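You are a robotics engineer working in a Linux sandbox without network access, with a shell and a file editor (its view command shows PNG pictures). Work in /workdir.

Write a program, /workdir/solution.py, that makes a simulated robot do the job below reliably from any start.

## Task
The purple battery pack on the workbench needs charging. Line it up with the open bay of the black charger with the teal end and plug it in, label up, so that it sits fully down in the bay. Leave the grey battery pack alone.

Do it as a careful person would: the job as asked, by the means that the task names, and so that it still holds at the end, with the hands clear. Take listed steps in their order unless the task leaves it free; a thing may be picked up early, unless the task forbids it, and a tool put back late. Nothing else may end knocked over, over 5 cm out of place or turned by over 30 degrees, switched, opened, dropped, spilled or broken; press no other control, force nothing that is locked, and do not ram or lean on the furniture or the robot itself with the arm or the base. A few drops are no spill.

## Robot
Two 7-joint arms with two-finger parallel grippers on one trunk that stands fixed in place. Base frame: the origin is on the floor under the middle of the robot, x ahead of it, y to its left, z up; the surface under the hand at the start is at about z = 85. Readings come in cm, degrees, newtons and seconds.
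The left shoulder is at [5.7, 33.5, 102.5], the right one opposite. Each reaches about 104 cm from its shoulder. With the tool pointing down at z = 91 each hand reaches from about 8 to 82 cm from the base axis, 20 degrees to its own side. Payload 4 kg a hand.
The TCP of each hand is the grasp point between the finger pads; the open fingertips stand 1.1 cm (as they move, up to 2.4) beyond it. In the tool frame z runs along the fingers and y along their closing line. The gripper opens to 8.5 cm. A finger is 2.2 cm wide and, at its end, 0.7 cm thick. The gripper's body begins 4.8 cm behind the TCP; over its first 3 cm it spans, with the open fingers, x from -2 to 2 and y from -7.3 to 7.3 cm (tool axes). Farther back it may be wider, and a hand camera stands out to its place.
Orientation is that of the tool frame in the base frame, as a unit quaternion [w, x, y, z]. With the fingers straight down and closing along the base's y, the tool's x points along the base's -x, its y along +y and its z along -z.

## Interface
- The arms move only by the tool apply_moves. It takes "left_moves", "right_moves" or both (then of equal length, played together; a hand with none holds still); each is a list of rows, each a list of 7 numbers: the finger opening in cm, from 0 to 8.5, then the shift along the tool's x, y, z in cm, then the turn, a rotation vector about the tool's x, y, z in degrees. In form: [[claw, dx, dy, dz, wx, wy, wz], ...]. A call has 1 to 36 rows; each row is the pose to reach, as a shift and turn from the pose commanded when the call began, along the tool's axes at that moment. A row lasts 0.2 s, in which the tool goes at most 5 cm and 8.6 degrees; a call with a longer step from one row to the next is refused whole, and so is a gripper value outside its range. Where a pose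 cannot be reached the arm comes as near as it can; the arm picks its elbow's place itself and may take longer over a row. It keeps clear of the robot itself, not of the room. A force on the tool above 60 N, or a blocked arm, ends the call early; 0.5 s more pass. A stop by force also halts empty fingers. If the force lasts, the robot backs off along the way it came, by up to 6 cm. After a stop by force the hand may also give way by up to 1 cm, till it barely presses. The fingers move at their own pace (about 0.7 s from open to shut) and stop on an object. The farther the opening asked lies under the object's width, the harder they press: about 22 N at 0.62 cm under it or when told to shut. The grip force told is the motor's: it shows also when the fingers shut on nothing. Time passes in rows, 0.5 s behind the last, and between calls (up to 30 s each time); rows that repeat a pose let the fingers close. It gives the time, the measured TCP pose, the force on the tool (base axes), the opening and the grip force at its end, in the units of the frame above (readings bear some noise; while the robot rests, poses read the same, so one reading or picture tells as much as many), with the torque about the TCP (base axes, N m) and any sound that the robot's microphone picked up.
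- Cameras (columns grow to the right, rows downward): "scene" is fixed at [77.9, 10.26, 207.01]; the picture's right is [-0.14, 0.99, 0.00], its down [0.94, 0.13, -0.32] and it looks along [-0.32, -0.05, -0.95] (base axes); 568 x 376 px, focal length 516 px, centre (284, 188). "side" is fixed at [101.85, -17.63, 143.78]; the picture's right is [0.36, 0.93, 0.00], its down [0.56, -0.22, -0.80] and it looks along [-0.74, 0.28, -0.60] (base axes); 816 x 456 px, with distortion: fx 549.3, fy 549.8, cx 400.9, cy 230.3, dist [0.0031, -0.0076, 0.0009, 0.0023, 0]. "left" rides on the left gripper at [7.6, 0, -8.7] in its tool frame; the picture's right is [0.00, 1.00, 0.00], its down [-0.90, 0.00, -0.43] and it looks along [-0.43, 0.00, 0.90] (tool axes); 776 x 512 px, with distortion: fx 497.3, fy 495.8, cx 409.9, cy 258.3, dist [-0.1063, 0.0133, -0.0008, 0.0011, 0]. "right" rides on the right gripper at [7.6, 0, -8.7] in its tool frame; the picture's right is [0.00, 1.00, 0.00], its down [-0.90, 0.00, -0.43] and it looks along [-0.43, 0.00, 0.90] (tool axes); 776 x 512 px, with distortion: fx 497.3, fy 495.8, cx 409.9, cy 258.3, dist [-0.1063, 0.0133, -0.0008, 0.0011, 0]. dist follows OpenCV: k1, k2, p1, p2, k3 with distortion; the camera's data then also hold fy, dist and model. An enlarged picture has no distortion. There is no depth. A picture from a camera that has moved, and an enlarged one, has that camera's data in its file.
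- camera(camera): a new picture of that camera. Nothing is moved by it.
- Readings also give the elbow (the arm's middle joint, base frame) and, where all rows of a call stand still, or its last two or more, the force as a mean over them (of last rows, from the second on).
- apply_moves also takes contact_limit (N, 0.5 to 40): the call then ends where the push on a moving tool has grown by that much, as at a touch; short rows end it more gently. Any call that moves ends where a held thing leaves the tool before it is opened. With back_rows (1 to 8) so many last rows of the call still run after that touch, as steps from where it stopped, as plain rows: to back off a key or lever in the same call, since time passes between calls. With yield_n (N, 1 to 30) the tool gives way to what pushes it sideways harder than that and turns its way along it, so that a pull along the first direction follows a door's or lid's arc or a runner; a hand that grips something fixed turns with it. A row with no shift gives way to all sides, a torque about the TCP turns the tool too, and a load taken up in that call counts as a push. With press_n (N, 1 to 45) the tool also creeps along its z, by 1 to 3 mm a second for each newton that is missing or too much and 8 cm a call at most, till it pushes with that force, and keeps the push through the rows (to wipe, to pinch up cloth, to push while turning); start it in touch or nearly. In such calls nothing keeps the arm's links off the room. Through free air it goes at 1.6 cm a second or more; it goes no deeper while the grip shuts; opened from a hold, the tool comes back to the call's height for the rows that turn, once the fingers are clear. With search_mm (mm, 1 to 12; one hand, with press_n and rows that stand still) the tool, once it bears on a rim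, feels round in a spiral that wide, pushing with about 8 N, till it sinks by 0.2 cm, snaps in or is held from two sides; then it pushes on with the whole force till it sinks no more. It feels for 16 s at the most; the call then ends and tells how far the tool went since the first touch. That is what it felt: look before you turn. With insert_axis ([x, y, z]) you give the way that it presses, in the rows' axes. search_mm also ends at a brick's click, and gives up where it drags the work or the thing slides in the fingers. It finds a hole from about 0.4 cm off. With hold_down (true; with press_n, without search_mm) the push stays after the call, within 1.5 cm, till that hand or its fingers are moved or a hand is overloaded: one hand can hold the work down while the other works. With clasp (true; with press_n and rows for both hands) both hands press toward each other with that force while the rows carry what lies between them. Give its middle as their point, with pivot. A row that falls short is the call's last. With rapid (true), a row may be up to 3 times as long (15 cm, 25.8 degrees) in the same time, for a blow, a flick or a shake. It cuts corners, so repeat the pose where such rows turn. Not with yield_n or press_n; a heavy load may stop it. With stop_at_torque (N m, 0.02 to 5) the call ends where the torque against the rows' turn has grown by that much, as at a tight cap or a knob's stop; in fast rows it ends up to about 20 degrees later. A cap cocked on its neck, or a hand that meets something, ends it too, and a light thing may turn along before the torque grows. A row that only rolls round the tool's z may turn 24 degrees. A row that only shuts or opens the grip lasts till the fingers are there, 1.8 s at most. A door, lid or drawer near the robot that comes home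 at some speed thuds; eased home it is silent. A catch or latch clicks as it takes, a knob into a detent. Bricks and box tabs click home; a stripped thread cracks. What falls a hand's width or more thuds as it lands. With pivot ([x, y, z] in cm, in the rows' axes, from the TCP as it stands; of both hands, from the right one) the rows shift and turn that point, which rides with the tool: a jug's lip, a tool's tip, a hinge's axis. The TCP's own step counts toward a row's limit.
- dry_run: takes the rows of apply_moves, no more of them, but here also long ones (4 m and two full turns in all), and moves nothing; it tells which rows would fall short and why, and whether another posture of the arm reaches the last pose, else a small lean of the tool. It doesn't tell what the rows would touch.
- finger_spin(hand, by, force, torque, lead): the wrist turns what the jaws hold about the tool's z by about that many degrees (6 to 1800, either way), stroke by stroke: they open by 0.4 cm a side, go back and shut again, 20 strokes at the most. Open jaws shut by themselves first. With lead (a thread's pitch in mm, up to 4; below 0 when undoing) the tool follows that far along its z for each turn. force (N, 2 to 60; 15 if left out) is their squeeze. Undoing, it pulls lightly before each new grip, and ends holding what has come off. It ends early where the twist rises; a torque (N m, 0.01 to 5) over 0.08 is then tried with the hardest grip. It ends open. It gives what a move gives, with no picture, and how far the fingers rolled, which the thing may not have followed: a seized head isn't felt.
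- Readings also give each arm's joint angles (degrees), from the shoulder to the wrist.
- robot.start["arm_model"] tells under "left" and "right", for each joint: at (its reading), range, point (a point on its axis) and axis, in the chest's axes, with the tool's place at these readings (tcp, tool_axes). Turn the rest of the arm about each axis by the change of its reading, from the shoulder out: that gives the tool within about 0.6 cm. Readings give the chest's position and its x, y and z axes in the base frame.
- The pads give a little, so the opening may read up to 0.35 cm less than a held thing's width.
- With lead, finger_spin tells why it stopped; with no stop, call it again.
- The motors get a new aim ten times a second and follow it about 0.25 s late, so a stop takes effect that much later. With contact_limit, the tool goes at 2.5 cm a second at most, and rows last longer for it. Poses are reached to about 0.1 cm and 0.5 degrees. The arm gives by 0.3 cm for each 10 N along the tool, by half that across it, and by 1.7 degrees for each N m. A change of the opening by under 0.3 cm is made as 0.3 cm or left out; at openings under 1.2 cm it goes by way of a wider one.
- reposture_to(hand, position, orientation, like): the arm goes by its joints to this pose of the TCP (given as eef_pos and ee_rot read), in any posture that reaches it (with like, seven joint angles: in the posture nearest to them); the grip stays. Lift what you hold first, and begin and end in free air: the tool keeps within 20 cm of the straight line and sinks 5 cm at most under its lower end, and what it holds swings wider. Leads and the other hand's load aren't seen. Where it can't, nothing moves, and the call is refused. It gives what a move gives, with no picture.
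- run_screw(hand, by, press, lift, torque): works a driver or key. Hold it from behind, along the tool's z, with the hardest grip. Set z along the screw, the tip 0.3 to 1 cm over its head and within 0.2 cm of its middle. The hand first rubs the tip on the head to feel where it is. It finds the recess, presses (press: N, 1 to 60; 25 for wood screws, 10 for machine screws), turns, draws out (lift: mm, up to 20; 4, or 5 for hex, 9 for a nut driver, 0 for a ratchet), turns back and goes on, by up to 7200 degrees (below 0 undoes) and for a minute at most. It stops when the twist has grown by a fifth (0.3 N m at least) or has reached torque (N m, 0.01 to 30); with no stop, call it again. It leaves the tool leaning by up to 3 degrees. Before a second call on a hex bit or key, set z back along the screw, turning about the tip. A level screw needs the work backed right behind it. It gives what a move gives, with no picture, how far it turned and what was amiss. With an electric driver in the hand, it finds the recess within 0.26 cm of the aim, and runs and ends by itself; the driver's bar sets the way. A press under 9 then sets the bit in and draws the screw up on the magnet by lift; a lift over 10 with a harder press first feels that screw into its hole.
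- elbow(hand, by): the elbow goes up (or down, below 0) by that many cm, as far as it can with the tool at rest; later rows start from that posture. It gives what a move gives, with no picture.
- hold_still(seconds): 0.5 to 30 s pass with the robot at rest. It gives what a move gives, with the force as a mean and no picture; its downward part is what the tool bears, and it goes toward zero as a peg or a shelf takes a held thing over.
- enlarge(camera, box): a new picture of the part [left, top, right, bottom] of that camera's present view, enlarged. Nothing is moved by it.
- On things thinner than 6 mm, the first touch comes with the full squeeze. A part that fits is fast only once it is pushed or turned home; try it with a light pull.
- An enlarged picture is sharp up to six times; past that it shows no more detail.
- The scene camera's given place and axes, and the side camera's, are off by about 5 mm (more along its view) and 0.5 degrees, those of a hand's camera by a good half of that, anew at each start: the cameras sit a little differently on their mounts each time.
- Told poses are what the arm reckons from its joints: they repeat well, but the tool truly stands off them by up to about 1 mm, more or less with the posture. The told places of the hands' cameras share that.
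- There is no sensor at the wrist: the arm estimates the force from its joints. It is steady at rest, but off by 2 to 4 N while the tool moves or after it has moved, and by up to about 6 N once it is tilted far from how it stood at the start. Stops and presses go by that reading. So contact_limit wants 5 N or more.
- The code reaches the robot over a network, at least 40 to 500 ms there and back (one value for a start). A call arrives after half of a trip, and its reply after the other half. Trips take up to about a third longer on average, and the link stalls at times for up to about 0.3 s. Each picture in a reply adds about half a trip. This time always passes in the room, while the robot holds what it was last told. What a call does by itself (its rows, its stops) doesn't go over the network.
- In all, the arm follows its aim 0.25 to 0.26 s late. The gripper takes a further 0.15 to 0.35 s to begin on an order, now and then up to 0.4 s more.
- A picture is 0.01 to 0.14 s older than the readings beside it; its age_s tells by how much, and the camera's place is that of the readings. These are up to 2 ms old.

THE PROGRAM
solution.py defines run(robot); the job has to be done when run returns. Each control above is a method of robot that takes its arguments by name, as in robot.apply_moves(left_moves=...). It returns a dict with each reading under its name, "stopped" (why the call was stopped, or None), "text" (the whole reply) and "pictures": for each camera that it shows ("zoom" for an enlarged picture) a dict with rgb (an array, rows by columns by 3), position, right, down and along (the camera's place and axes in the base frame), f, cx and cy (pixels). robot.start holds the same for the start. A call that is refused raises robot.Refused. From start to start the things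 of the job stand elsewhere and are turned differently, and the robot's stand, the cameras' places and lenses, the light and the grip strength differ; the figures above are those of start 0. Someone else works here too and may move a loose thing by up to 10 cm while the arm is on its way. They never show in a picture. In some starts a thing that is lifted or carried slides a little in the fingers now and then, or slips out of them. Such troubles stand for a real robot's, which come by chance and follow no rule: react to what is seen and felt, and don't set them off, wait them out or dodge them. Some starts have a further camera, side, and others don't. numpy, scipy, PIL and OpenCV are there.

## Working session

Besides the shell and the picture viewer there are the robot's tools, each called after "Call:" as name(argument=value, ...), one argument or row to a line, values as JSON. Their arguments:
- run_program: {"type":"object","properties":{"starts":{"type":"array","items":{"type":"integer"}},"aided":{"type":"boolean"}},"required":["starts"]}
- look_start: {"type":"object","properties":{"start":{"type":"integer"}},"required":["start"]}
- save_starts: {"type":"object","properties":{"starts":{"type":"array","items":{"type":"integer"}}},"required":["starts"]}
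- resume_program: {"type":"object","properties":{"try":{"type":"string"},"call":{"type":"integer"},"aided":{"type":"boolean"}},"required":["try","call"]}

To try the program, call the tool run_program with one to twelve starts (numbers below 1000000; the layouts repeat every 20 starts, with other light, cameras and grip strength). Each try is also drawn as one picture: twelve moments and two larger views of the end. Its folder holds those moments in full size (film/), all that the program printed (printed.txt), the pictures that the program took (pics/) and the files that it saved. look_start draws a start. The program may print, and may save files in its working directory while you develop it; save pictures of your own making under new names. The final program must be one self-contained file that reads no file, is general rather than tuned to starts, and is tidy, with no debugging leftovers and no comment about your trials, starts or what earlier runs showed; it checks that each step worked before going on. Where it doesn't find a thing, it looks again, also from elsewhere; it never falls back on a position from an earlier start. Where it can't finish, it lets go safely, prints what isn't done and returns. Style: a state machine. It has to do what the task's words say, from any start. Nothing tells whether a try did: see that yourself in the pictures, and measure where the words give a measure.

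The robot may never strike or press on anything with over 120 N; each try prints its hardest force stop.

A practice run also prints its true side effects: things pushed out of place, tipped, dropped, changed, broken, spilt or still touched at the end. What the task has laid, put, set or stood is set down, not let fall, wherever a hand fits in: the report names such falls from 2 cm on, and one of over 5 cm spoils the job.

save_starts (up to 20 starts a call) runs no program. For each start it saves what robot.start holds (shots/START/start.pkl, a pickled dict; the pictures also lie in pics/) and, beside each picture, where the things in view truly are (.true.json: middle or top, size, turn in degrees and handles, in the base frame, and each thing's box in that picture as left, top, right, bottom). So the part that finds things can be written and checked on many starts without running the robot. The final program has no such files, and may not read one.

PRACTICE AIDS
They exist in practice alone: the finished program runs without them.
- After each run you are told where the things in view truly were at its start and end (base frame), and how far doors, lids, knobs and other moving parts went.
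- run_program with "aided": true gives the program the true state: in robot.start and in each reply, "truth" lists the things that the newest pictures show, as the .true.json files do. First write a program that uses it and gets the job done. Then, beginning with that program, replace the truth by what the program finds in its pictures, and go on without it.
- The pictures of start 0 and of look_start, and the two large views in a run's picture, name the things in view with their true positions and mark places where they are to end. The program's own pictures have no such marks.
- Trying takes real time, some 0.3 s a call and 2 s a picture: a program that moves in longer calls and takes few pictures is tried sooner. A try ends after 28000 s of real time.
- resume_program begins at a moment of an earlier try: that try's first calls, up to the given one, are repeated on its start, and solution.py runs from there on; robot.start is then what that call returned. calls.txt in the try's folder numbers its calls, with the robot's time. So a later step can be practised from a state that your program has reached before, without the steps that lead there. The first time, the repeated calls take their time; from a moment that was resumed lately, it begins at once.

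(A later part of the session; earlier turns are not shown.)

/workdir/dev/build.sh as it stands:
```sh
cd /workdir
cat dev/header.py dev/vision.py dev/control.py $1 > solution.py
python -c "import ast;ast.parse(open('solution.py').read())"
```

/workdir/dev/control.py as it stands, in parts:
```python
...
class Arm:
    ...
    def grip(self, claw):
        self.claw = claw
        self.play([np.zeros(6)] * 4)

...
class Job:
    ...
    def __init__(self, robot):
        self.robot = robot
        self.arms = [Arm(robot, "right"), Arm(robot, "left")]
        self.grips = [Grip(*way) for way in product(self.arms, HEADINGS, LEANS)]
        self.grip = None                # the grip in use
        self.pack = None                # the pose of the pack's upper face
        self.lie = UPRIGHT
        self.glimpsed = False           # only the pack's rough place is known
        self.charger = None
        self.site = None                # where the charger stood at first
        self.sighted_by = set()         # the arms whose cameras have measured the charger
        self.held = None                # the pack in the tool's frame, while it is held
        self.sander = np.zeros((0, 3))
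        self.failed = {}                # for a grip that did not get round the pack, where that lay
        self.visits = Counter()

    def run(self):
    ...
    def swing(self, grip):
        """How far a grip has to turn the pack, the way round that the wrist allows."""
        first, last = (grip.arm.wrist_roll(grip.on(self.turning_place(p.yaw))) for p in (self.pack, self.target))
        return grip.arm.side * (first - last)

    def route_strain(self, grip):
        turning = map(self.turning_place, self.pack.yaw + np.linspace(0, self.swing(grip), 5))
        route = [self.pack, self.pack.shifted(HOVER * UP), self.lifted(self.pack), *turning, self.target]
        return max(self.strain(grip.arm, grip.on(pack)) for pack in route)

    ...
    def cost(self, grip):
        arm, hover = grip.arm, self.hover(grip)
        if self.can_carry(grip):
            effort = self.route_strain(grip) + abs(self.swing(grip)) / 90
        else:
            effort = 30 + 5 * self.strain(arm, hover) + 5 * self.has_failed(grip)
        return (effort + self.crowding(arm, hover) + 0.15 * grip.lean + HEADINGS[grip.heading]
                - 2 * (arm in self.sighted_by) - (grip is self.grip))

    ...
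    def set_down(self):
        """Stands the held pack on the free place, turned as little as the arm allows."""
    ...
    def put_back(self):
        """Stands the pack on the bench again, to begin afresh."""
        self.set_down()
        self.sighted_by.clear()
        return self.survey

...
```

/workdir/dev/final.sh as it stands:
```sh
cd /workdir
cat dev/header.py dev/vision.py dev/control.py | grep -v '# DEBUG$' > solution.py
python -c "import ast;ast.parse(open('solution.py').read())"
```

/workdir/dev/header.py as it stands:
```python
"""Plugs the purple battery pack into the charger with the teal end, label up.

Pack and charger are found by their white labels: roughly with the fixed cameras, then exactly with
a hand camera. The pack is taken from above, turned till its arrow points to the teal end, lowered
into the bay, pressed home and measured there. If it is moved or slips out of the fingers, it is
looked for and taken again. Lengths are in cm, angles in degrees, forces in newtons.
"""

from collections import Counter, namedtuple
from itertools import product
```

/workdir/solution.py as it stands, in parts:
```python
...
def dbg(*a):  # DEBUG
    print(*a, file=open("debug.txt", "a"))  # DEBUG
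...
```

View /workdir/dev/m.png

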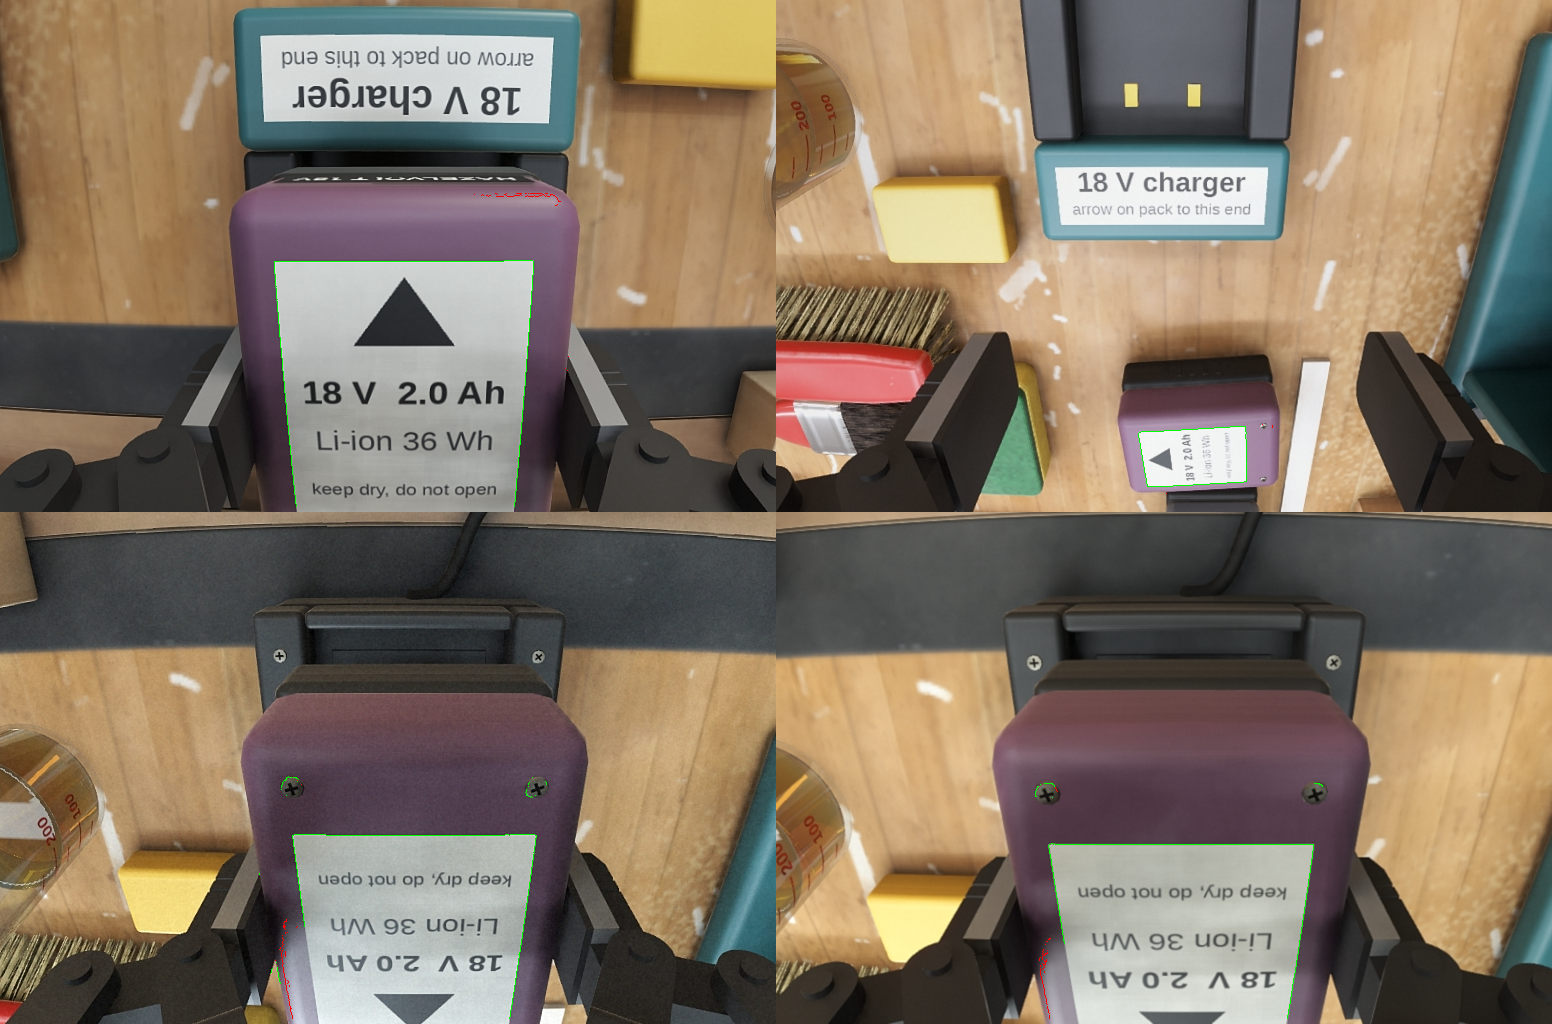

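```bash
cd /workdir && python - <<'EOF'
def sub(path, old, new):
    t = open(path).read()
    assert t.count(old) == 1, (path, old, t.count(old))
    open(path, "w").write(t.replace(old, new))
C="dev/control.py"
sub(C, """        self.visits = Counter()
""", """        self.abandoned = None           # the last grip with which the pack had to be put back
        self.visits = Counter()
""")
sub(C, """            effort = self.route_strain(grip) + abs(self.swing(grip)) / 90
""", """            effort = self.route_strain(grip) + abs(self.swing(grip)) / 90
            if self.abandoned is not None:
                effort += 10 * (grip.heading == self.abandoned.heading) + 2 * (arm is self.abandoned.arm)
""")
sub(C, '''        """Stands the pack on the bench again, to begin afresh."""
        self.set_down()
''', '''        """Stands the pack on the bench again, to begin afresh with another grip."""
        self.set_down()
        self.abandoned = self.grip
''')
EOF
cat > dev/h_blind.py <<'EOF'


class Blind(Job):
    """Practice only: the first heading used cannot see the label over the bay."""
    bad = None
    def align(self):
        if self.bad is None:
            self.bad = self.grip.heading
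        if self.grip.heading == self.bad:
            return self.put_back
        return super().align()

def run(robot):
    Blind(robot).run()
EOF
sh dev/build.sh dev/h_blind.py
```

```text
(no output)
```

Call:
run_program(
  starts=[1007,14,8,17],
  aided=true,
)

```text
start 1007: the program ran to its end; ended at 129 s after 73 calls; force stops 0; side effects: none; picture: runs/030_start1007/film.png
truly, at the start (base frame, cm): purple battery pack middle [62.7, -0.4, 87.7], turned -63.0 degrees; charger bay top [43.0, 2.0, 88.0], turned 90.0 degrees; oil jug middle [46.0, -18.0, 90.5], turned -180.0 degrees; battery charger plug middle [30.2, 11.0, 97.0], turned 90.0 degrees; disc sander plug middle [30.2, 37.0, 97.0], turned 90.0 degrees; sanding disc middle [60.9, 31.0, 99.5], turned to -0.0 degrees (shut 0.0, open 360.0); disc sander middle [58.5, 31.7, 97.6], turned 90.0 degrees; new deal batten middle [35.0, -27.0, 86.7], turned 90.0 degrees; hand brush middle [60.5, -24.9, 88.9], turned 90.0 degrees; beeswax block middle [53.0, -10.0, 86.1], turned 90.0 degrees; oil pot middle [49.0, -33.0, 87.5], turned 90.0 degrees; disc sander cord middle [35.0, 34.8, 87.2]; battery charger cord middle [33.2, 8.3, 87.4]; battery charger middle [45.0, 2.0, 87.7], turned 90.0 degrees; scouring sponge middle [68.0, -10.0, 86.6]; paint brush middle [69.0, -26.0, 85.8], turned 90.0 degrees
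truly, at the end (base frame, cm): purple battery pack middle [43.2, 2.0, 90.8], turned 90.0 degrees; charger bay top [43.1, 2.0, 88.0], turned 90.0 degrees; disc sander plug middle [30.2, 37.0, 97.0], turned 90.0 degrees; disc sander middle [58.5, 31.7, 97.6], turned 90.0 degrees; sanding disc middle [60.9, 31.0, 99.5], turned to -0.0 degrees (shut 0.0, open 360.0); battery charger plug middle [30.2, 11.0, 97.0], turned 90.0 degrees; disc sander cord middle [35.0, 34.8, 87.2]; new deal batten middle [35.0, -27.0, 86.7], turned 90.0 degrees; oil jug middle [46.0, -18.0, 90.5], turned -180.0 degrees; oil pot middle [49.0, -33.0, 87.5], turned 90.0 degrees; hand brush middle [60.5, -24.9, 88.9], turned 90.0 degrees; rough pine board middle [45.0, -55.0, 85.9], turned 90.0 degrees; battery charger cord middle [33.2, 8.3, 87.4]
truly, parts that move: sanding disc turns from 0 (shut) to 360 (open) degrees: -0 at the start, -0 to -0 on the way, -0 at the end; moisture meter key slides from 0 (shut) to 2 (open) mm: -0 at the start, -0 to -0 on the way, -0 at the end
The purple pack sits fully down in the charger, label up, its arrow to the teal end.

start 14: the program ran to its end; ended at 118 s after 72 calls; force stops 0; side effects: none; picture: runs/030_start14/film.png
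truly, at the start (base frame, cm): purple battery pack middle [71.1, -9.0, 87.7], turned 150.0 degrees; charger bay top [48.1, -8.0, 88.0], turned 90.0 degrees; disc sander plug middle [35.2, 27.0, 97.0], turned 90.0 degrees; battery charger plug middle [35.2, 1.0, 97.0], turned 90.0 degrees; oil jug middle [51.0, -28.0, 90.5], turned -180.0 degrees; disc sander middle [63.5, 21.7, 97.6], turned 90.0 degrees; disc sander cord middle [40.0, 24.8, 87.2]; sanding disc middle [66.0, 21.0, 99.5], turned to -0.0 degrees (shut 0.0, open 360.0); new deal batten middle [40.0, -37.0, 86.7], turned 90.0 degrees; oil pot middle [54.0, -43.0, 87.5], turned 90.0 degrees; battery charger cord middle [38.2, -1.7, 87.4]; hand brush middle [65.5, -34.9, 88.9], turned 90.0 degrees; beeswax block middle [58.0, -20.0, 86.1], turned 90.0 degrees; battery charger middle [50.0, -8.0, 87.7], turned 90.0 degrees; paint brush middle [74.0, -36.0, 85.8], turned 90.0 degrees; scouring sponge middle [73.0, -20.0, 86.6]
truly, at the end (base frame, cm): purple battery pack middle [48.1, -7.9, 90.8], turned 90.0 degrees; charger bay top [48.1, -8.0, 88.0], turned 90.0 degrees; disc sander plug middle [35.2, 27.0, 97.0], turned 90.0 degrees; new deal batten middle [40.0, -37.0, 86.7], turned 90.0 degrees; oil jug middle [51.0, -28.0, 90.5], turned -180.0 degrees; disc sander cord middle [40.0, 24.8, 87.2]; disc sander middle [63.5, 21.7, 97.6], turned 90.0 degrees; sanding disc middle [66.0, 21.0, 99.5], turned to -0.0 degrees (shut 0.0, open 360.0); oil pot middle [54.0, -43.0, 87.5], turned 90.0 degrees; battery charger plug middle [35.2, 1.0, 97.0], turned 90.0 degrees; hand brush middle [65.5, -34.9, 88.9], turned 90.0 degrees; beeswax block middle [58.0, -20.0, 86.1], turned 90.0 degrees; battery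 charger middle [50.0, -8.0, 87.7], turned 90.0 degrees
truly, parts that move: sanding disc turns from 0 (shut) to 360 (open) degrees: -0 at the start, -0 to -0 on the way, -0 at the end
The purple pack sits fully down in the charger, label up, its arrow to the teal end.

start 8: the program ran to its end; ended at 128 s after 80 calls; force stops 0; side effects: none; picture: runs/030_start8/film.png
truly, at the start (base frame, cm): purple battery pack middle [62.6, -2.9, 87.7], turned 94.0 degrees; charger bay top [43.0, -3.0, 88.0], turned 90.0 degrees; battery charger plug middle [30.2, 6.0, 97.0], turned 90.0 degrees; disc sander middle [58.5, 26.6, 97.6], turned 90.0 degrees; oil jug middle [46.0, -23.0, 90.5], turned -180.0 degrees; sanding disc middle [61.0, 26.0, 99.5], turned to -0.0 degrees (shut 0.0, open 360.0); disc sander plug middle [30.2, 32.0, 97.0], turned 90.0 degrees; beeswax block middle [53.0, -15.0, 86.1], turned 90.0 degrees; disc sander cord middle [35.1, 29.8, 87.2]; battery charger middle [45.0, -3.0, 87.7], turned 90.0 degrees; battery charger cord middle [33.2, 3.2, 87.4]; hand brush middle [60.5, -30.0, 88.9], turned 90.0 degrees; new deal batten middle [35.0, -32.0, 86.7], turned 90.0 degrees; oil pot middle [49.0, -38.0, 87.5], turned 90.0 degrees; scouring sponge middle [68.0, -15.0, 86.6]; paint brush middle [69.0, -31.0, 85.8], turned 90.0 degrees
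truly, at the end (base frame, cm): purple battery pack middle [43.0, -3.0, 90.8], turned 90.0 degrees; charger bay top [43.1, -3.0, 88.0], turned 90.0 degrees; disc sander plug middle [30.2, 32.0, 97.0], turned 90.0 degrees; disc sander middle [58.5, 26.6, 97.6], turned 90.0 degrees; sanding disc middle [61.0, 26.0, 99.5], turned to -0.0 degrees (shut 0.0, open 360.0); disc sander cord middle [35.1, 29.8, 87.2]; oil jug middle [46.0, -23.0, 90.5], turned -180.0 degrees; new deal batten middle [35.0, -32.0, 86.7], turned 90.0 degrees; oil pot middle [49.0, -38.0, 87.5], turned 90.0 degrees; battery charger plug middle [30.2, 6.0, 97.0], turned 90.0 degrees; hand brush middle [60.5, -30.0, 88.9], turned 90.0 degrees; beeswax block middle [53.0, -15.0, 86.1], turned 90.0 degrees; rough pine board middle [45.0, -60.0, 85.9], turned 90.0 degrees
truly, parts that move: sanding disc turns from 0 (shut) to 360 (open) degrees: -0 at the start, -0 to -0 on the way, -0 at the end
The pack slipped out of the fingers.
The purple pack sits fully down in the charger, label up, its arrow to the teal end.

start 17: the program ran to its end; ended at 124 s after 70 calls; force stops 0; side effects: none; picture: runs/030_start17/film.png
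truly, at the start (base frame, cm): purple battery pack middle [65.8, 1.0, 87.7], turned 133.0 degrees; charger bay top [48.0, 2.0, 88.0], turned 90.0 degrees; oil jug middle [51.0, -18.0, 90.5], turned -180.0 degrees; battery charger plug middle [35.2, 11.0, 97.0], turned 90.0 degrees; disc sander plug middle [35.2, 37.0, 97.0], turned 90.0 degrees; new deal batten middle [40.0, -27.0, 86.7], turned 90.0 degrees; beeswax block middle [58.0, -10.0, 86.1], turned 90.0 degrees; battery charger middle [50.0, 2.0, 87.7], turned 90.0 degrees; hand brush middle [65.5, -25.0, 88.9], turned 90.0 degrees; disc sander middle [63.5, 31.6, 97.6], turned 90.0 degrees; disc sander cord middle [40.1, 34.8, 87.2]; battery charger cord middle [38.2, 8.2, 87.4]; sanding disc middle [66.0, 31.0, 99.5], turned to -0.0 degrees (shut 0.0, open 360.0); oil pot middle [54.0, -33.0, 87.5], turned 90.0 degrees; scouring sponge middle [73.0, -10.0, 86.6]; paint brush middle [74.0, -26.0, 85.8], turned 90.0 degrees
truly, at the end (base frame, cm): purple battery pack middle [48.2, 1.9, 90.8], turned 90.0 degrees; charger bay top [48.1, 2.0, 88.0], turned 90.0 degrees; disc sander plug middle [35.2, 37.0, 97.0], turned 90.0 degrees; battery charger plug middle [35.2, 11.0, 97.0], turned 90.0 degrees; disc sander cord middle [40.1, 34.8, 87.2]; new deal batten middle [40.0, -27.0, 86.7], turned 90.0 degrees; disc sander middle [63.5, 31.6, 97.6], turned 90.0 degrees; sanding disc middle [66.0, 31.0, 99.5], turned to -0.0 degrees (shut 0.0, open 360.0); oil jug middle [51.0, -18.0, 90.5], turned -180.0 degrees; oil pot middle [54.0, -33.0, 87.5], turned 90.0 degrees; battery charger cord middle [38.2, 8.2, 87.4]; rough pine board middle [50.0, -55.0, 85.9], turned 90.0 degrees; hand brush middle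 [65.5, -25.0, 88.9], turned 90.0 degrees
truly, parts that move: sanding disc turns from 0 (shut) to 360 (open) degrees: -0 at the start, -0 to -0 on the way, -0 at the end; moisture meter key slides from 0 (shut) to 2 (open) mm: -0 at the start, -0 to -0 on the way, -0 at the end
The purple pack sits fully down in the charger, label up, its arrow to the teal end.
```

```bash
cd /workdir && for d in runs/030_*; do echo $d $(grep -E "^    grip|put_back|finish" $d/debug.txt | tr -s ' ' | tr '\n' ';'); done; grep -B3 -m1 "State: align" runs/030_start1007/debug.txt | grep held; sh dev/final.sh; awk 'length>120' solution.py; grep -c "DEBUG\|dbg(" solution.py; md5sum solution.py; cp solution.py dev/final_b.py; sed -n '/def label_borders/,/def on_plane/p' solution.py
```

```text
runs/030_start1007 grip right 0 10 3.3; grip right 0 0 0.1;State: put_back; grip left 180 0 -1.0; grip left 180 0 -3.0;State: finish;
runs/030_start14 grip right 180 10 1.3; grip right 180 10 -0.8;State: put_back; grip right 0 0 2.0; grip right 0 0 0.0;State: finish;
runs/030_start17 grip left 180 10 1.0; grip left 180 10 -1.0; grip left 180 10 0.5;State: put_back; grip left 0 0 2.0; grip left 0 0 0.0;State: finish;
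runs/030_start8 grip right 180 0 -1.0; grip right 180 0 -3.0; grip right 180 0 -2.8;State: put_back; grip left 0 0 0.0; grip left 0 0 -2.0;State: finish;
    held [42.85  2.11 99.46] [ -0.1   0.1 -76.4] in grip [-0.1  -0.07 -0.05] [-0.2  0.  -0. ]
    held [42.78  2.19 99.32] [-0.1 -0.  -0.1] in grip [-0.16  0.05 -0.04] [-0.2 -0.  -0.1]
0
d9e5116656a328ec5f3de07e0c2a7b34  solution.py
    def label_borders(self, colour):
        """For each patch of that colour, the sub-pixel points inside it where the colour steps
        up to white, and the directions of those steps."""
        key = np.ascontiguousarray(self.rgb[..., 1 if colour == "purple" else 0])
        smooth = cv2.GaussianBlur(key, (0, 0), 0.9)
        ridges = cv2.Canny(smooth.astype(np.uint8), 20, 35, L2gradient=True)
        slope = [cv2.Sobel(cv2.GaussianBlur(key, (0, 0), 1.3), cv2.CV_32F, *d) for d in ((1, 0), (0, 1))]
        near = cv2.dilate(self.masks[colour], np.ones((3, 3), np.uint8)).astype(np.float32)
        tint = self.tints[colour]
        for outline in self.patches(colour):
            within = cv2.fillConvexPoly(np.zeros_like(key), outline, 1)
            reach = np.clip(np.sqrt(within.sum()) / 30, 2.2, 4.0)
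            points = np.argwhere(ridges * within)[:, ::-1].astype(float)
            points = points[self.inside(points, 5)]
            inward = np.stack([self.sample(s, points) for s in slope], axis=1)
            inward /= np.linalg.norm(inward, axis=1, keepdims=True) + 1e-9
            steps = np.linspace(-reach, reach, 21)
            across = points[:, None] + steps[:, None] * inward[:, None]
            profile = self.sample(key, across)
            outer, inner = self.sample(tint, across[:, 0]), self.sample(tint, across[:, -1])
            dark, light, beyond = profile[:, 0], profile[:, -1], points + 2 * reach * inward
            keep = ((self.sample(near, across[:, 0]) > 0.5) & (self.sample(within, beyond) > 0.5)
                    & (inner < 0.6 * outer) & (light > 1.2 * dark + 10))
            if colour == "purple" and reach > 3.5 and keep.any():
                # Unlike the label, glare on the glossy pack has a soft rim and keeps some tint.
                white = np.percentile(inner[keep], 25)
                keep &= self.sample(smooth, beyond) - light < 0.2 * (light - dark)
                keep &= inner - white < 0.25 * (outer - white)
            if keep.sum() < 25:
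                continue
            rise = np.diff(profile[keep], axis=1)
            weight = np.maximum(rise - 0.3 * rise.max(axis=1, keepdims=True), 0)
            shift = weight @ (steps[1:] + steps[:-1]) / 2 / weight.sum(axis=1)
            border = np.stack([points[keep] + shift[:, None] * inward[keep], inward[keep]])
            yield border
            columns, rows = points[keep].astype(int).T
            marks = np.zeros_like(ridges)
            marks[rows, columns] = 1
            chains = cv2.connectedComponents(cv2.dilate(marks, np.ones((2, 2), np.uint8)))[1][rows, columns]
            for chain, length in enumerate(np.bincount(chains)):
                if 40 < length < 0.95 * len(chains):
                    yield border[:, chains == chain]

    def on_plane(self, rays, frame):
```

Call:
run_program(
  starts=[2012,2013,2014,2015,2016,2017,2018,2019,2000,2001],
)

```text
start 2012: the program ran to its end; ended at 76 s after 41 calls; force stops 0; side effects: none; picture: runs/031_start2012/film.png
truly, at the start (base frame, cm): purple battery pack middle [65.9, -3.8, 87.7], turned -48.0 degrees; charger bay top [48.1, -3.0, 88.0], turned 90.0 degrees; battery charger plug middle [35.2, 6.0, 97.0], turned 90.0 degrees; disc sander plug middle [35.2, 32.0, 97.0], turned 90.0 degrees; disc sander middle [63.5, 26.7, 97.6], turned 90.0 degrees; sanding disc middle [65.9, 26.0, 99.5], turned to -0.0 degrees (shut 0.0, open 360.0); disc sander cord middle [40.0, 29.8, 87.2]; battery charger cord middle [38.2, 3.3, 87.4]; oil jug middle [51.0, -23.0, 90.5], turned -180.0 degrees; battery charger middle [50.0, -3.0, 87.7], turned 90.0 degrees; new deal batten middle [40.0, -32.0, 86.7], turned 90.0 degrees; beeswax block middle [58.0, -15.0,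 86.1], turned 90.0 degrees; hand brush middle [65.5, -29.9, 88.9], turned 90.0 degrees; oil pot middle [54.0, -38.0, 87.5], turned 90.0 degrees
truly, at the end (base frame, cm): purple battery pack middle [48.0, -2.9, 90.8], turned 90.0 degrees; charger bay top [48.1, -3.0, 88.0], turned 90.0 degrees; disc sander plug middle [35.2, 32.0, 97.0], turned 90.0 degrees; disc sander cord middle [40.0, 29.8, 87.2]; new deal batten middle [40.0, -32.0, 86.7], turned 90.0 degrees; oil jug middle [51.0, -23.0, 90.5], turned -180.0 degrees; disc sander middle [63.5, 26.7, 97.6], turned 90.0 degrees; battery charger plug middle [35.2, 6.0, 97.0], turned 90.0 degrees; sanding disc middle [65.9, 26.0, 99.5], turned to -0.0 degrees (shut 0.0, open 360.0); oil pot middle [54.0, -38.0, 87.5], turned 90.0 degrees; hand brush middle [65.5, -29.9, 88.9], turned 90.0 degrees; beeswax block middle [58.0, -15.0, 86.1], turned 90.0 degrees
truly, parts that move: sanding disc turns from 0 (shut) to 360 (open) degrees: -0 at the start, -0 to -0 on the way, -0 at the end
The purple pack sits fully down in the charger, label up, its arrow to the teal end.

start 2013: the program ran to its end; ended at 106 s after 65 calls; force stops 0; side effects: none; picture: runs/031_start2013/film.png
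truly, at the start (base frame, cm): purple battery pack middle [64.0, -1.3, 87.7], turned 176.0 degrees; charger bay top [48.0, -3.0, 88.0], turned 90.0 degrees; oil jug middle [51.0, -23.0, 90.5], turned -180.0 degrees; battery charger plug middle [35.2, 6.0, 97.0], turned 90.0 degrees; new deal batten middle [40.0, -32.0, 86.7], turned 90.0 degrees; disc sander plug middle [35.2, 32.0, 97.0], turned 90.0 degrees; battery charger middle [50.0, -3.0, 87.7], turned 90.0 degrees; beeswax block middle [58.0, -15.0, 86.1], turned 90.0 degrees; hand brush middle [65.5, -30.0, 88.9], turned 90.0 degrees; battery charger cord middle [38.2, 3.2, 87.4]; oil pot middle [54.0, -38.0, 87.5], turned 90.0 degrees; disc sander cord middle [40.1, 29.8, 87.2]; disc sander middle [63.5, 26.6, 97.6], turned 90.0 degrees; sanding disc middle [66.0, 26.0, 99.5], turned to -0.0 degrees (shut 0.0, open 360.0); scouring sponge middle [73.0, -15.0, 86.6]; paint brush middle [74.0, -31.0, 85.8], turned 90.0 degrees
truly, at the end (base frame, cm): purple battery pack middle [48.1, -2.9, 90.8], turned 90.0 degrees; charger bay top [48.1, -3.0, 88.0], turned 90.0 degrees; disc sander plug middle [35.2, 32.0, 97.0], turned 90.0 degrees; disc sander cord middle [40.1, 29.8, 87.2]; new deal batten middle [40.0, -32.0, 86.7], turned 90.0 degrees; oil jug middle [51.0, -23.0, 90.5], turned -180.0 degrees; disc sander middle [63.5, 26.6, 97.6], turned 90.0 degrees; battery charger plug middle [35.2, 6.0, 97.0], turned 90.0 degrees; sanding disc middle [66.0, 26.0, 99.5], turned to -0.0 degrees (shut 0.0, open 360.0); oil pot middle [54.0, -38.0, 87.5], turned 90.0 degrees; hand brush middle [65.5, -30.0, 88.9], turned 90.0 degrees
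truly, parts that move: sanding disc turns from 0 (shut) to 360 (open) degrees: -0 at the start, -0 to -0 on the way, -0 at the end; moisture meter key slides from 0 (shut) to 2 (open) mm: -0 at the start, -0 to -0 on the way, -0 at the end
The pack slipped out of the fingers.
The pack slipped out of the fingers.
The purple pack sits fully down in the charger, label up, its arrow to the teal end.

start 2014: the program ran to its end; ended at 115 s after 67 calls; force stops 0; side effects: none; picture: runs/031_start2014/film.png
truly, at the start (base frame, cm): purple battery pack middle [71.1, -9.0, 87.7], turned 150.0 degrees; charger bay top [48.1, -8.0, 88.0], turned 90.0 degrees; battery charger plug middle [35.2, 1.0, 97.0], turned 90.0 degrees; disc sander plug middle [35.2, 27.0, 97.0], turned 90.0 degrees; disc sander middle [63.5, 21.7, 97.6], turned 90.0 degrees; sanding disc middle [66.0, 21.0, 99.5], turned to -0.0 degrees (shut 0.0, open 360.0); battery charger cord middle [38.2, -1.7, 87.4]; disc sander cord middle [40.0, 24.8, 87.2]; battery charger middle [50.0, -8.0, 87.7], turned 90.0 degrees; oil jug middle [51.0, -28.0, 90.5], turned -180.0 degrees; new deal batten middle [40.0, -37.0, 86.7], turned 90.0 degrees; beeswax block middle [58.0, -20.0, 86.1], turned 90.0 degrees; oil pot middle [54.0, -43.0, 87.5], turned 90.0 degrees; hand brush middle [65.5, -34.9, 88.9], turned 90.0 degrees; stirring stick middle [76.0, 1.5, 85.2], turned 90.0 degrees
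truly, at the end (base frame, cm): purple battery pack middle [48.1, -8.0, 90.8], turned 90.0 degrees; charger bay top [48.1, -8.0, 88.0], turned 90.0 degrees; disc sander plug middle [35.2, 27.0, 97.0], turned 90.0 degrees; new deal batten middle [40.0, -37.0, 86.7], turned 90.0 degrees; oil jug middle [51.0, -28.0, 90.5], turned -180.0 degrees; disc sander cord middle [40.0, 24.8, 87.2]; disc sander middle [63.5, 21.7, 97.6], turned 90.0 degrees; sanding disc middle [66.0, 21.0, 99.5], turned to -0.0 degrees (shut 0.0, open 360.0); oil pot middle [54.0, -43.0, 87.5], turned 90.0 degrees; battery charger plug middle [35.2, 1.0, 97.0], turned 90.0 degrees; hand brush middle [65.5, -34.9, 88.9], turned 90.0 degrees; beeswax block middle [58.0, -20.0, 86.1], turned 90.0 degrees; battery charger middle [50.0, -8.0, 87.7], turned 90.0 degrees
truly, parts that move: sanding disc turns from 0 (shut) to 360 (open) degrees: -0 at the start, -0 to -0 on the way, -0 at the end; moisture meter key slides from 0 (shut) to 2 (open) mm: -0 at the start, -0 to -0 on the way, -0 at the end
The pack slipped out of the fingers.
The pack slipped out of the fingers.
The purple pack sits fully down in the charger, label up, its arrow to the teal end.

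start 2015: the program ran to its end; ended at 78 s after 41 calls; force stops 0; side effects: none; picture: runs/031_start2015/film.png
truly, at the start (base frame, cm): purple battery pack middle [65.4, -8.0, 87.7], turned 9.0 degrees; charger bay top [48.0, -8.0, 88.0], turned 90.0 degrees; battery charger plug middle [35.2, 1.0, 97.0], turned 90.0 degrees; battery charger cord middle [38.2, -1.8, 87.4]; disc sander plug middle [35.2, 27.0, 97.0], turned 90.0 degrees; disc sander middle [63.5, 21.6, 97.6], turned 90.0 degrees; battery charger middle [50.0, -8.0, 87.7], turned 90.0 degrees; sanding disc middle [66.0, 21.0, 99.5], turned to -0.0 degrees (shut 0.0, open 360.0); disc sander cord middle [40.1, 24.8, 87.2]; oil jug middle [51.0, -28.0, 90.5], turned -180.0 degrees; new deal batten middle [40.0, -37.0, 86.7], turned 90.0 degrees; beeswax block middle [58.0, -20.0, 86.1], turned 90.0 degrees; hand brush middle [65.5, -35.0, 88.9], turned 90.0 degrees; stirring stick middle [76.0, 1.5, 85.2], turned 90.0 degrees; oil pot middle [54.0, -43.0, 87.5], turned 90.0 degrees; scouring sponge middle [73.0, -20.0, 86.6]
truly, at the end (base frame, cm): purple battery pack middle [48.1, -8.0, 90.8], turned 90.0 degrees; charger bay top [48.1, -8.0, 88.0], turned 90.0 degrees; disc sander plug middle [35.2, 27.0, 97.0], turned 90.0 degrees; new deal batten middle [40.0, -37.0, 86.7], turned 90.0 degrees; oil jug middle [51.0, -28.0, 90.5], turned -180.0 degrees; disc sander cord middle [40.1, 24.8, 87.2]; disc sander middle [63.5, 21.6, 97.6], turned 90.0 degrees; sanding disc middle [66.0, 21.0, 99.5], turned to -0.0 degrees (shut 0.0, open 360.0); oil pot middle [54.0, -43.0, 87.5], turned 90.0 degrees; battery charger plug middle [35.2, 1.0, 97.0], turned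 90.0 degrees; hand brush middle [65.5, -35.0, 88.9], turned 90.0 degrees; beeswax block middle [58.0, -20.0, 86.1], turned 90.0 degrees; battery charger middle [50.0, -8.0, 87.7], turned 90.0 degrees
truly, parts that move: sanding disc turns from 0 (shut) to 360 (open) degrees: -0 at the start, -0 to -0 on the way, -0 at the end
The purple pack sits fully down in the charger, label up, its arrow to the teal end.

start 2016: the program ran to its end; ended at 102 s after 56 calls; force stops 0; side effects: none; picture: runs/031_start2016/film.png
truly, at the start (base frame, cm): purple battery pack middle [50.8, 8.3, 87.7], turned 94.0 degrees; charger bay top [48.1, -3.0, 88.0], turned 90.0 degrees; battery charger plug middle [35.2, 6.0, 97.0], turned 90.0 degrees; disc sander plug middle [35.2, 32.0, 97.0], turned 90.0 degrees; oil jug middle [51.0, -23.0, 90.5], turned -180.0 degrees; disc sander middle [63.5, 26.7, 97.6], turned 90.0 degrees; disc sander cord middle [40.0, 29.8, 87.2]; new deal batten middle [40.0, -32.0, 86.7], turned 90.0 degrees; sanding disc middle [65.9, 26.0, 99.5], turned to -0.0 degrees (shut 0.0, open 360.0); battery charger cord middle [38.2, 3.3, 87.4]; battery charger middle [50.0, -3.0, 87.7], turned 90.0 degrees; beeswax block middle [58.0, -15.0, 86.1], turned 90.0 degrees; hand brush middle [65.5, -29.9, 88.9], turned 90.0 degrees; oil pot middle [54.0, -38.0, 87.5], turned 90.0 degrees; scouring sponge middle [73.0, -15.0, 86.6]; paint brush middle [74.0, -31.0, 85.8], turned 90.0 degrees
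truly, at the end (base frame, cm): purple battery pack middle [48.1, -3.0, 90.8], turned 90.0 degrees; charger bay top [48.1, -3.0, 88.0], turned 90.0 degrees; disc sander plug middle [35.2, 32.0, 97.0], turned 90.0 degrees; disc sander cord middle [40.0, 29.8, 87.2]; new deal batten middle [40.0, -32.0, 86.7], turned 90.0 degrees; oil jug middle [51.0, -23.0, 90.5], turned -180.0 degrees; disc sander middle [63.5, 26.7, 97.6], turned 90.0 degrees; battery charger plug middle [35.2, 6.0, 97.0], turned 90.0 degrees; sanding disc middle [65.9, 26.0, 99.5], turned to -0.0 degrees (shut 0.0, open 360.0); oil pot middle [54.0, -38.0, 87.5], turned 90.0 degrees; hand brush middle [65.5, -29.9, 88.9], turned 90.0 degrees
truly, parts that move: sanding disc turns from 0 (shut) to 360 (open) degrees: -0 at the start, -0 to -0 on the way, -0 at the end
The purple pack sits fully down in the charger, label up, its arrow to the teal end.

start 2017: the program ran to its end; ended at 61 s after 38 calls; force stops 0; side effects: none; picture: runs/031_start2017/film.png
truly, at the start (base frame, cm): purple battery pack middle [65.8, 1.0, 87.7], turned 133.0 degrees; charger bay top [48.0, 2.0, 88.0], turned 90.0 degrees; battery charger plug middle [35.2, 11.0, 97.0], turned 90.0 degrees; disc sander plug middle [35.2, 37.0, 97.0], turned 90.0 degrees; battery charger cord middle [38.2, 8.2, 87.4]; disc sander middle [63.5, 31.6, 97.6], turned 90.0 degrees; disc sander cord middle [40.1, 34.8, 87.2]; oil jug middle [51.0, -18.0, 90.5], turned -180.0 degrees; sanding disc middle [66.0, 31.0, 99.5], turned to -0.0 degrees (shut 0.0, open 360.0); new deal batten middle [40.0, -27.0, 86.7], turned 90.0 degrees; battery charger middle [50.0, 2.0, 87.7], turned 90.0 degrees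; beeswax block middle [58.0, -10.0, 86.1], turned 90.0 degrees; hand brush middle [65.5, -25.0, 88.9], turned 90.0 degrees; oil pot middle [54.0, -33.0, 87.5], turned 90.0 degrees
truly, at the end (base frame, cm): purple battery pack middle [48.2, 1.9, 90.8], turned 90.0 degrees; charger bay top [48.1, 2.0, 88.0], turned 90.0 degrees; disc sander plug middle [35.2, 37.0, 97.0], turned 90.0 degrees; battery charger plug middle [35.2, 11.0, 97.0], turned 90.0 degrees; disc sander cord middle [40.1, 34.8, 87.2]; new deal batten middle [40.0, -27.0, 86.7], turned 90.0 degrees; disc sander middle [63.5, 31.6, 97.6], turned 90.0 degrees; sanding disc middle [66.0, 31.0, 99.5], turned to -0.0 degrees (shut 0.0, open 360.0); oil jug middle [51.0, -18.0, 90.5], turned -180.0 degrees; oil pot middle [54.0, -33.0, 87.5], turned 90.0 degrees; battery charger cord middle [38.2, 8.2, 87.4]; rough pine board middle [50.0, -55.0, 85.9], turned 90.0 degrees; hand brush middle [65.5, -25.0, 88.9], turned 90.0 degrees
truly, parts that move: sanding disc turns from 0 (shut) to 360 (open) degrees: -0 at the start, -0 to -0 on the way, -0 at the end; moisture meter key slides from 0 (shut) to 2 (open) mm: -0 at the start, -0 to -0 on the way, -0 at the end
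The purple pack sits fully down in the charger, label up, its arrow to the teal end.

start 2018: the program ran to its end; ended at 91 s after 44 calls; force stops 0; side effects: none; picture: runs/031_start2018/film.png
truly, at the start (base frame, cm): purple battery pack middle [62.3, -2.9, 87.7], turned -77.0 degrees; charger bay top [43.1, -3.0, 88.0], turned 90.0 degrees; oil jug middle [46.0, -23.0, 90.5], turned -180.0 degrees; battery charger plug middle [30.2, 6.0, 97.0], turned 90.0 degrees; new deal batten middle [35.0, -32.0, 86.7], turned 90.0 degrees; beeswax block middle [53.0, -15.0, 86.1], turned 90.0 degrees; hand brush middle [60.5, -29.9, 88.9], turned 90.0 degrees; disc sander plug middle [30.2, 32.0, 97.0], turned 90.0 degrees; oil pot middle [49.0, -38.0, 87.5], turned 90.0 degrees; battery charger middle [45.0, -3.0, 87.7], turned 90.0 degrees; battery charger cord middle [33.2, 3.3, 87.4]; disc sander middle [58.5, 26.7, 97.6], turned 90.0 degrees; sanding disc middle [60.9, 26.0, 99.5], turned to -0.0 degrees (shut 0.0, open 360.0); disc sander cord middle [35.0, 29.8, 87.2]; scouring sponge middle [68.0, -15.0, 86.6]; paint brush middle [69.0, -31.0, 85.8], turned 90.0 degrees
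truly, at the end (base frame, cm): purple battery pack middle [43.1, -2.9, 90.8], turned 90.0 degrees; charger bay top [43.1, -3.0, 88.0], turned 90.0 degrees; disc sander plug middle [30.2, 32.0, 97.0], turned 90.0 degrees; disc sander middle [58.5, 26.7, 97.6], turned 90.0 degrees; sanding disc middle [60.9, 26.0, 99.5], turned to -0.0 degrees (shut 0.0, open 360.0); disc sander cord middle [35.0, 29.8, 87.2]; oil jug middle [46.0, -23.0, 90.5], turned -180.0 degrees; new deal batten middle [35.0, -32.0, 86.7], turned 90.0 degrees; oil pot middle [49.0, -38.0, 87.5], turned 90.0 degrees; battery charger plug middle [30.2, 6.0, 97.0], turned 90.0 degrees; hand brush middle [60.5, -29.9, 88.9], turned 90.0 degrees; beeswax block middle [53.0, -15.0, 86.1], turned 90.0 degrees; rough pine board middle [45.0, -60.0, 85.9], turned 90.0 degrees
truly, parts that move: sanding disc turns from 0 (shut) to 360 (open) degrees: -0 at the start, -0 to -0 on the way, -0 at the end; moisture meter key slides from 0 (shut) to 2 (open) mm: -0 at the start, -0 to -0 on the way, -0 at the end
The purple pack sits fully down in the charger, label up, its arrow to the teal end.

start 2019: the program ran to its end; ended at 77 s after 52 calls; force stops 0; side effects: none; picture: runs/031_start2019/film.png
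truly, at the start (base frame, cm): purple battery pack middle [67.4, -0.6, 87.7], turned 128.0 degrees; charger bay top [48.0, -3.0, 88.0], turned 90.0 degrees; battery charger plug middle [35.2, 6.0, 97.0], turned 90.0 degrees; disc sander plug middle [35.2, 32.0, 97.0], turned 90.0 degrees; oil jug middle [51.0, -23.0, 90.5], turned -180.0 degrees; disc sander middle [63.5, 26.6, 97.6], turned 90.0 degrees; new deal batten middle [40.0, -32.0, 86.7], turned 90.0 degrees; sanding disc middle [66.0, 26.0, 99.5], turned to -0.0 degrees (shut 0.0, open 360.0); disc sander cord middle [40.1, 29.8, 87.2]; battery charger middle [50.0, -3.0, 87.7], turned 90.0 degrees; beeswax block middle [58.0, -15.0, 86.1], turned 90.0 degrees; battery charger cord middle [38.2, 3.2, 87.4]; hand brush middle [65.5, -30.0, 88.9], turned 90.0 degrees; oil pot middle [54.0, -38.0, 87.5], turned 90.0 degrees; scouring sponge middle [73.0, -15.0, 86.6]; paint brush middle [74.0, -31.0, 85.8], turned 90.0 degrees
truly, at the end (base frame, cm): purple battery pack middle [48.1, -3.0, 90.8], turned 90.0 degrees; charger bay top [48.1, -3.0, 88.0], turned 90.0 degrees; disc sander plug middle [35.2, 32.0, 97.0], turned 90.0 degrees; disc sander cord middle [40.1, 29.8, 87.2]; new deal batten middle [40.0, -32.0, 86.7], turned 90.0 degrees; oil jug middle [51.0, -23.0, 90.5], turned -180.0 degrees; disc sander middle [63.5, 26.6, 97.6], turned 90.0 degrees; battery charger plug middle [35.2, 6.0, 97.0], turned 90.0 degrees; sanding disc middle [66.0, 26.0, 99.5], turned to -0.0 degrees (shut 0.0, open 360.0); oil pot middle [54.0, -38.0, 87.5], turned 90.0 degrees; hand brush middle [65.5, -30.0, 88.9], turned 90.0 degrees
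truly, parts that move: sanding disc turns from 0 (shut) to 360 (open) degrees: -0 at the start, -0 to -0 on the way, -0 at the end
The pack slipped out of the fingers.
The purple pack sits fully down in the charger, label up, its arrow to the teal end.

start 2000: the program ran to its end; ended at 123 s after 56 calls; force stops 0; side effects: none; picture: runs/031_start2000/film.png
truly, at the start (base frame, cm): purple battery pack middle [63.6, -0.2, 87.7], turned 4.0 degrees; charger bay top [48.0, 2.0, 88.0], turned 90.0 degrees; battery charger plug middle [35.2, 11.0, 97.0], turned 90.0 degrees; oil jug middle [51.0, -18.0, 90.5], turned -180.0 degrees; new deal batten middle [40.0, -27.0, 86.7], turned 90.0 degrees; disc sander plug middle [35.2, 37.0, 97.0], turned 90.0 degrees; beeswax block middle [58.0, -10.0, 86.1], turned 90.0 degrees; battery charger cord middle [38.2, 8.3, 87.4]; battery charger middle [50.0, 2.0, 87.7], turned 90.0 degrees; hand brush middle [65.5, -24.9, 88.9], turned 90.0 degrees; oil pot middle [54.0, -33.0, 87.5], turned 90.0 degrees; disc sander cord middle [40.0, 34.8, 87.2]; disc sander middle [63.5, 31.7, 97.6], turned 90.0 degrees; sanding disc middle [65.9, 31.0, 99.5], turned to -0.0 degrees (shut 0.0, open 360.0); scouring sponge middle [73.0, -10.0, 86.6]; paint brush middle [74.0, -26.0, 85.8], turned 90.0 degrees
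truly, at the end (base frame, cm): purple battery pack middle [48.1, 1.9, 90.8], turned 90.0 degrees; charger bay top [48.1, 2.0, 88.0], turned 90.0 degrees; disc sander plug middle [35.2, 37.0, 97.0], turned 90.0 degrees; battery charger plug middle [35.2, 11.0, 97.0], turned 90.0 degrees; disc sander cord middle [40.0, 34.8, 87.2]; new deal batten middle [40.0, -27.0, 86.7], turned 90.0 degrees; disc sander middle [63.5, 31.7, 97.6], turned 90.0 degrees; sanding disc middle [65.9, 31.0, 99.5], turned to -0.0 degrees (shut 0.0, open 360.0); oil jug middle [51.0, -18.0, 90.5], turned -180.0 degrees; oil pot middle [54.0, -33.0, 87.5], turned 90.0 degrees; battery charger cord middle [38.2, 8.3, 87.4]; rough pine board middle [50.0, -55.0, 85.9], turned 90.0 degrees; hand brush middle [65.5, -24.9, 88.9], turned 90.0 degrees
truly, parts that move: sanding disc turns from 0 (shut) to 360 (open) degrees: -0 at the start, -0 to -0 on the way, -0 at the end
The purple pack sits fully down in the charger, label up, its arrow to the teal end.

start 2001: the program ran to its end; ended at 79 s after 41 calls; force stops 0; side effects: none; picture: runs/031_start2001/film.png
truly, at the start (base frame, cm): purple battery pack middle [67.0, -0.7, 87.7], turned -1.0 degrees; charger bay top [48.0, -3.0, 88.0], turned 90.0 degrees; battery charger plug middle [35.2, 6.0, 97.0], turned 90.0 degrees; disc sander plug middle [35.2, 32.0, 97.0], turned 90.0 degrees; oil jug middle [51.0, -23.0, 90.5], turned -180.0 degrees; disc sander middle [63.5, 26.6, 97.6], turned 90.0 degrees; sanding disc middle [66.0, 26.0, 99.5], turned to -0.0 degrees (shut 0.0, open 360.0); battery charger cord middle [38.2, 3.2, 87.4]; disc sander cord middle [40.1, 29.8, 87.2]; new deal batten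 middle [40.0, -32.0, 86.7], turned 90.0 degrees; battery charger middle [50.0, -3.0, 87.7], turned 90.0 degrees; beeswax block middle [58.0, -15.0, 86.1], turned 90.0 degrees; hand brush middle [65.5, -30.0, 88.9], turned 90.0 degrees; oil pot middle [54.0, -38.0, 87.5], turned 90.0 degrees; scouring sponge middle [73.0, -15.0, 86.6]; paint brush middle [74.0, -31.0, 85.8], turned 90.0 degrees
truly, at the end (base frame, cm): purple battery pack middle [48.1, -3.0, 90.8], turned 90.0 degrees; charger bay top [48.1, -3.0, 88.0], turned 90.0 degrees; disc sander plug middle [35.2, 32.0, 97.0], turned 90.0 degrees; disc sander cord middle [40.1, 29.8, 87.2]; new deal batten middle [40.0, -32.0, 86.7], turned 90.0 degrees; oil jug middle [51.0, -23.0, 90.5], turned -180.0 degrees; battery charger plug middle [35.2, 6.0, 97.0], turned 90.0 degrees; disc sander middle [63.5, 26.6, 97.6], turned 90.0 degrees; sanding disc middle [66.0, 26.0, 99.5], turned to -0.0 degrees (shut 0.0, open 360.0); oil pot middle [54.0, -38.0, 87.5], turned 90.0 degrees; hand brush middle [65.5, -30.0, 88.9], turned 90.0 degrees
truly, parts that move: sanding disc turns from 0 (shut) to 360 (open) degrees: -0 at the start, -0 to -0 on the way, -0 at the end; moisture meter key slides from 0 (shut) to 2 (open) mm: -0 at the start, -0 to -0 on the way, -0 at the end
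The purple pack sits fully down in the charger, label up, its arrow to the teal end.
```

```bash
cd /workdir && python - <<'EOF'
from PIL import Image
a=[Image.open(f'runs/031_start{s}/film.png').crop((0,0,1280,600)) for s in (2000,2016)]
W=Image.new('RGB',(1280,1200)); W.paste(a[0],(0,0)); W.paste(a[1],(0,600)); W.save('dev/m.png')
EOF
for s in 2000 2016; do awk '{printf "%s ", substr($4,1,1)}' runs/031_start$s/calls.txt; echo; done
```

```text
a a c a a c e a a c a a a c a a a a a a a c a a c a a a c a c a c a c a c a c a c c a c a c a a a a c a c a a a 
a a a a c a a a c a a c e a a c a c a a a a a h c a a a a a c a c a c a c a c a c c a c a c a a a a c a c a a a 
```

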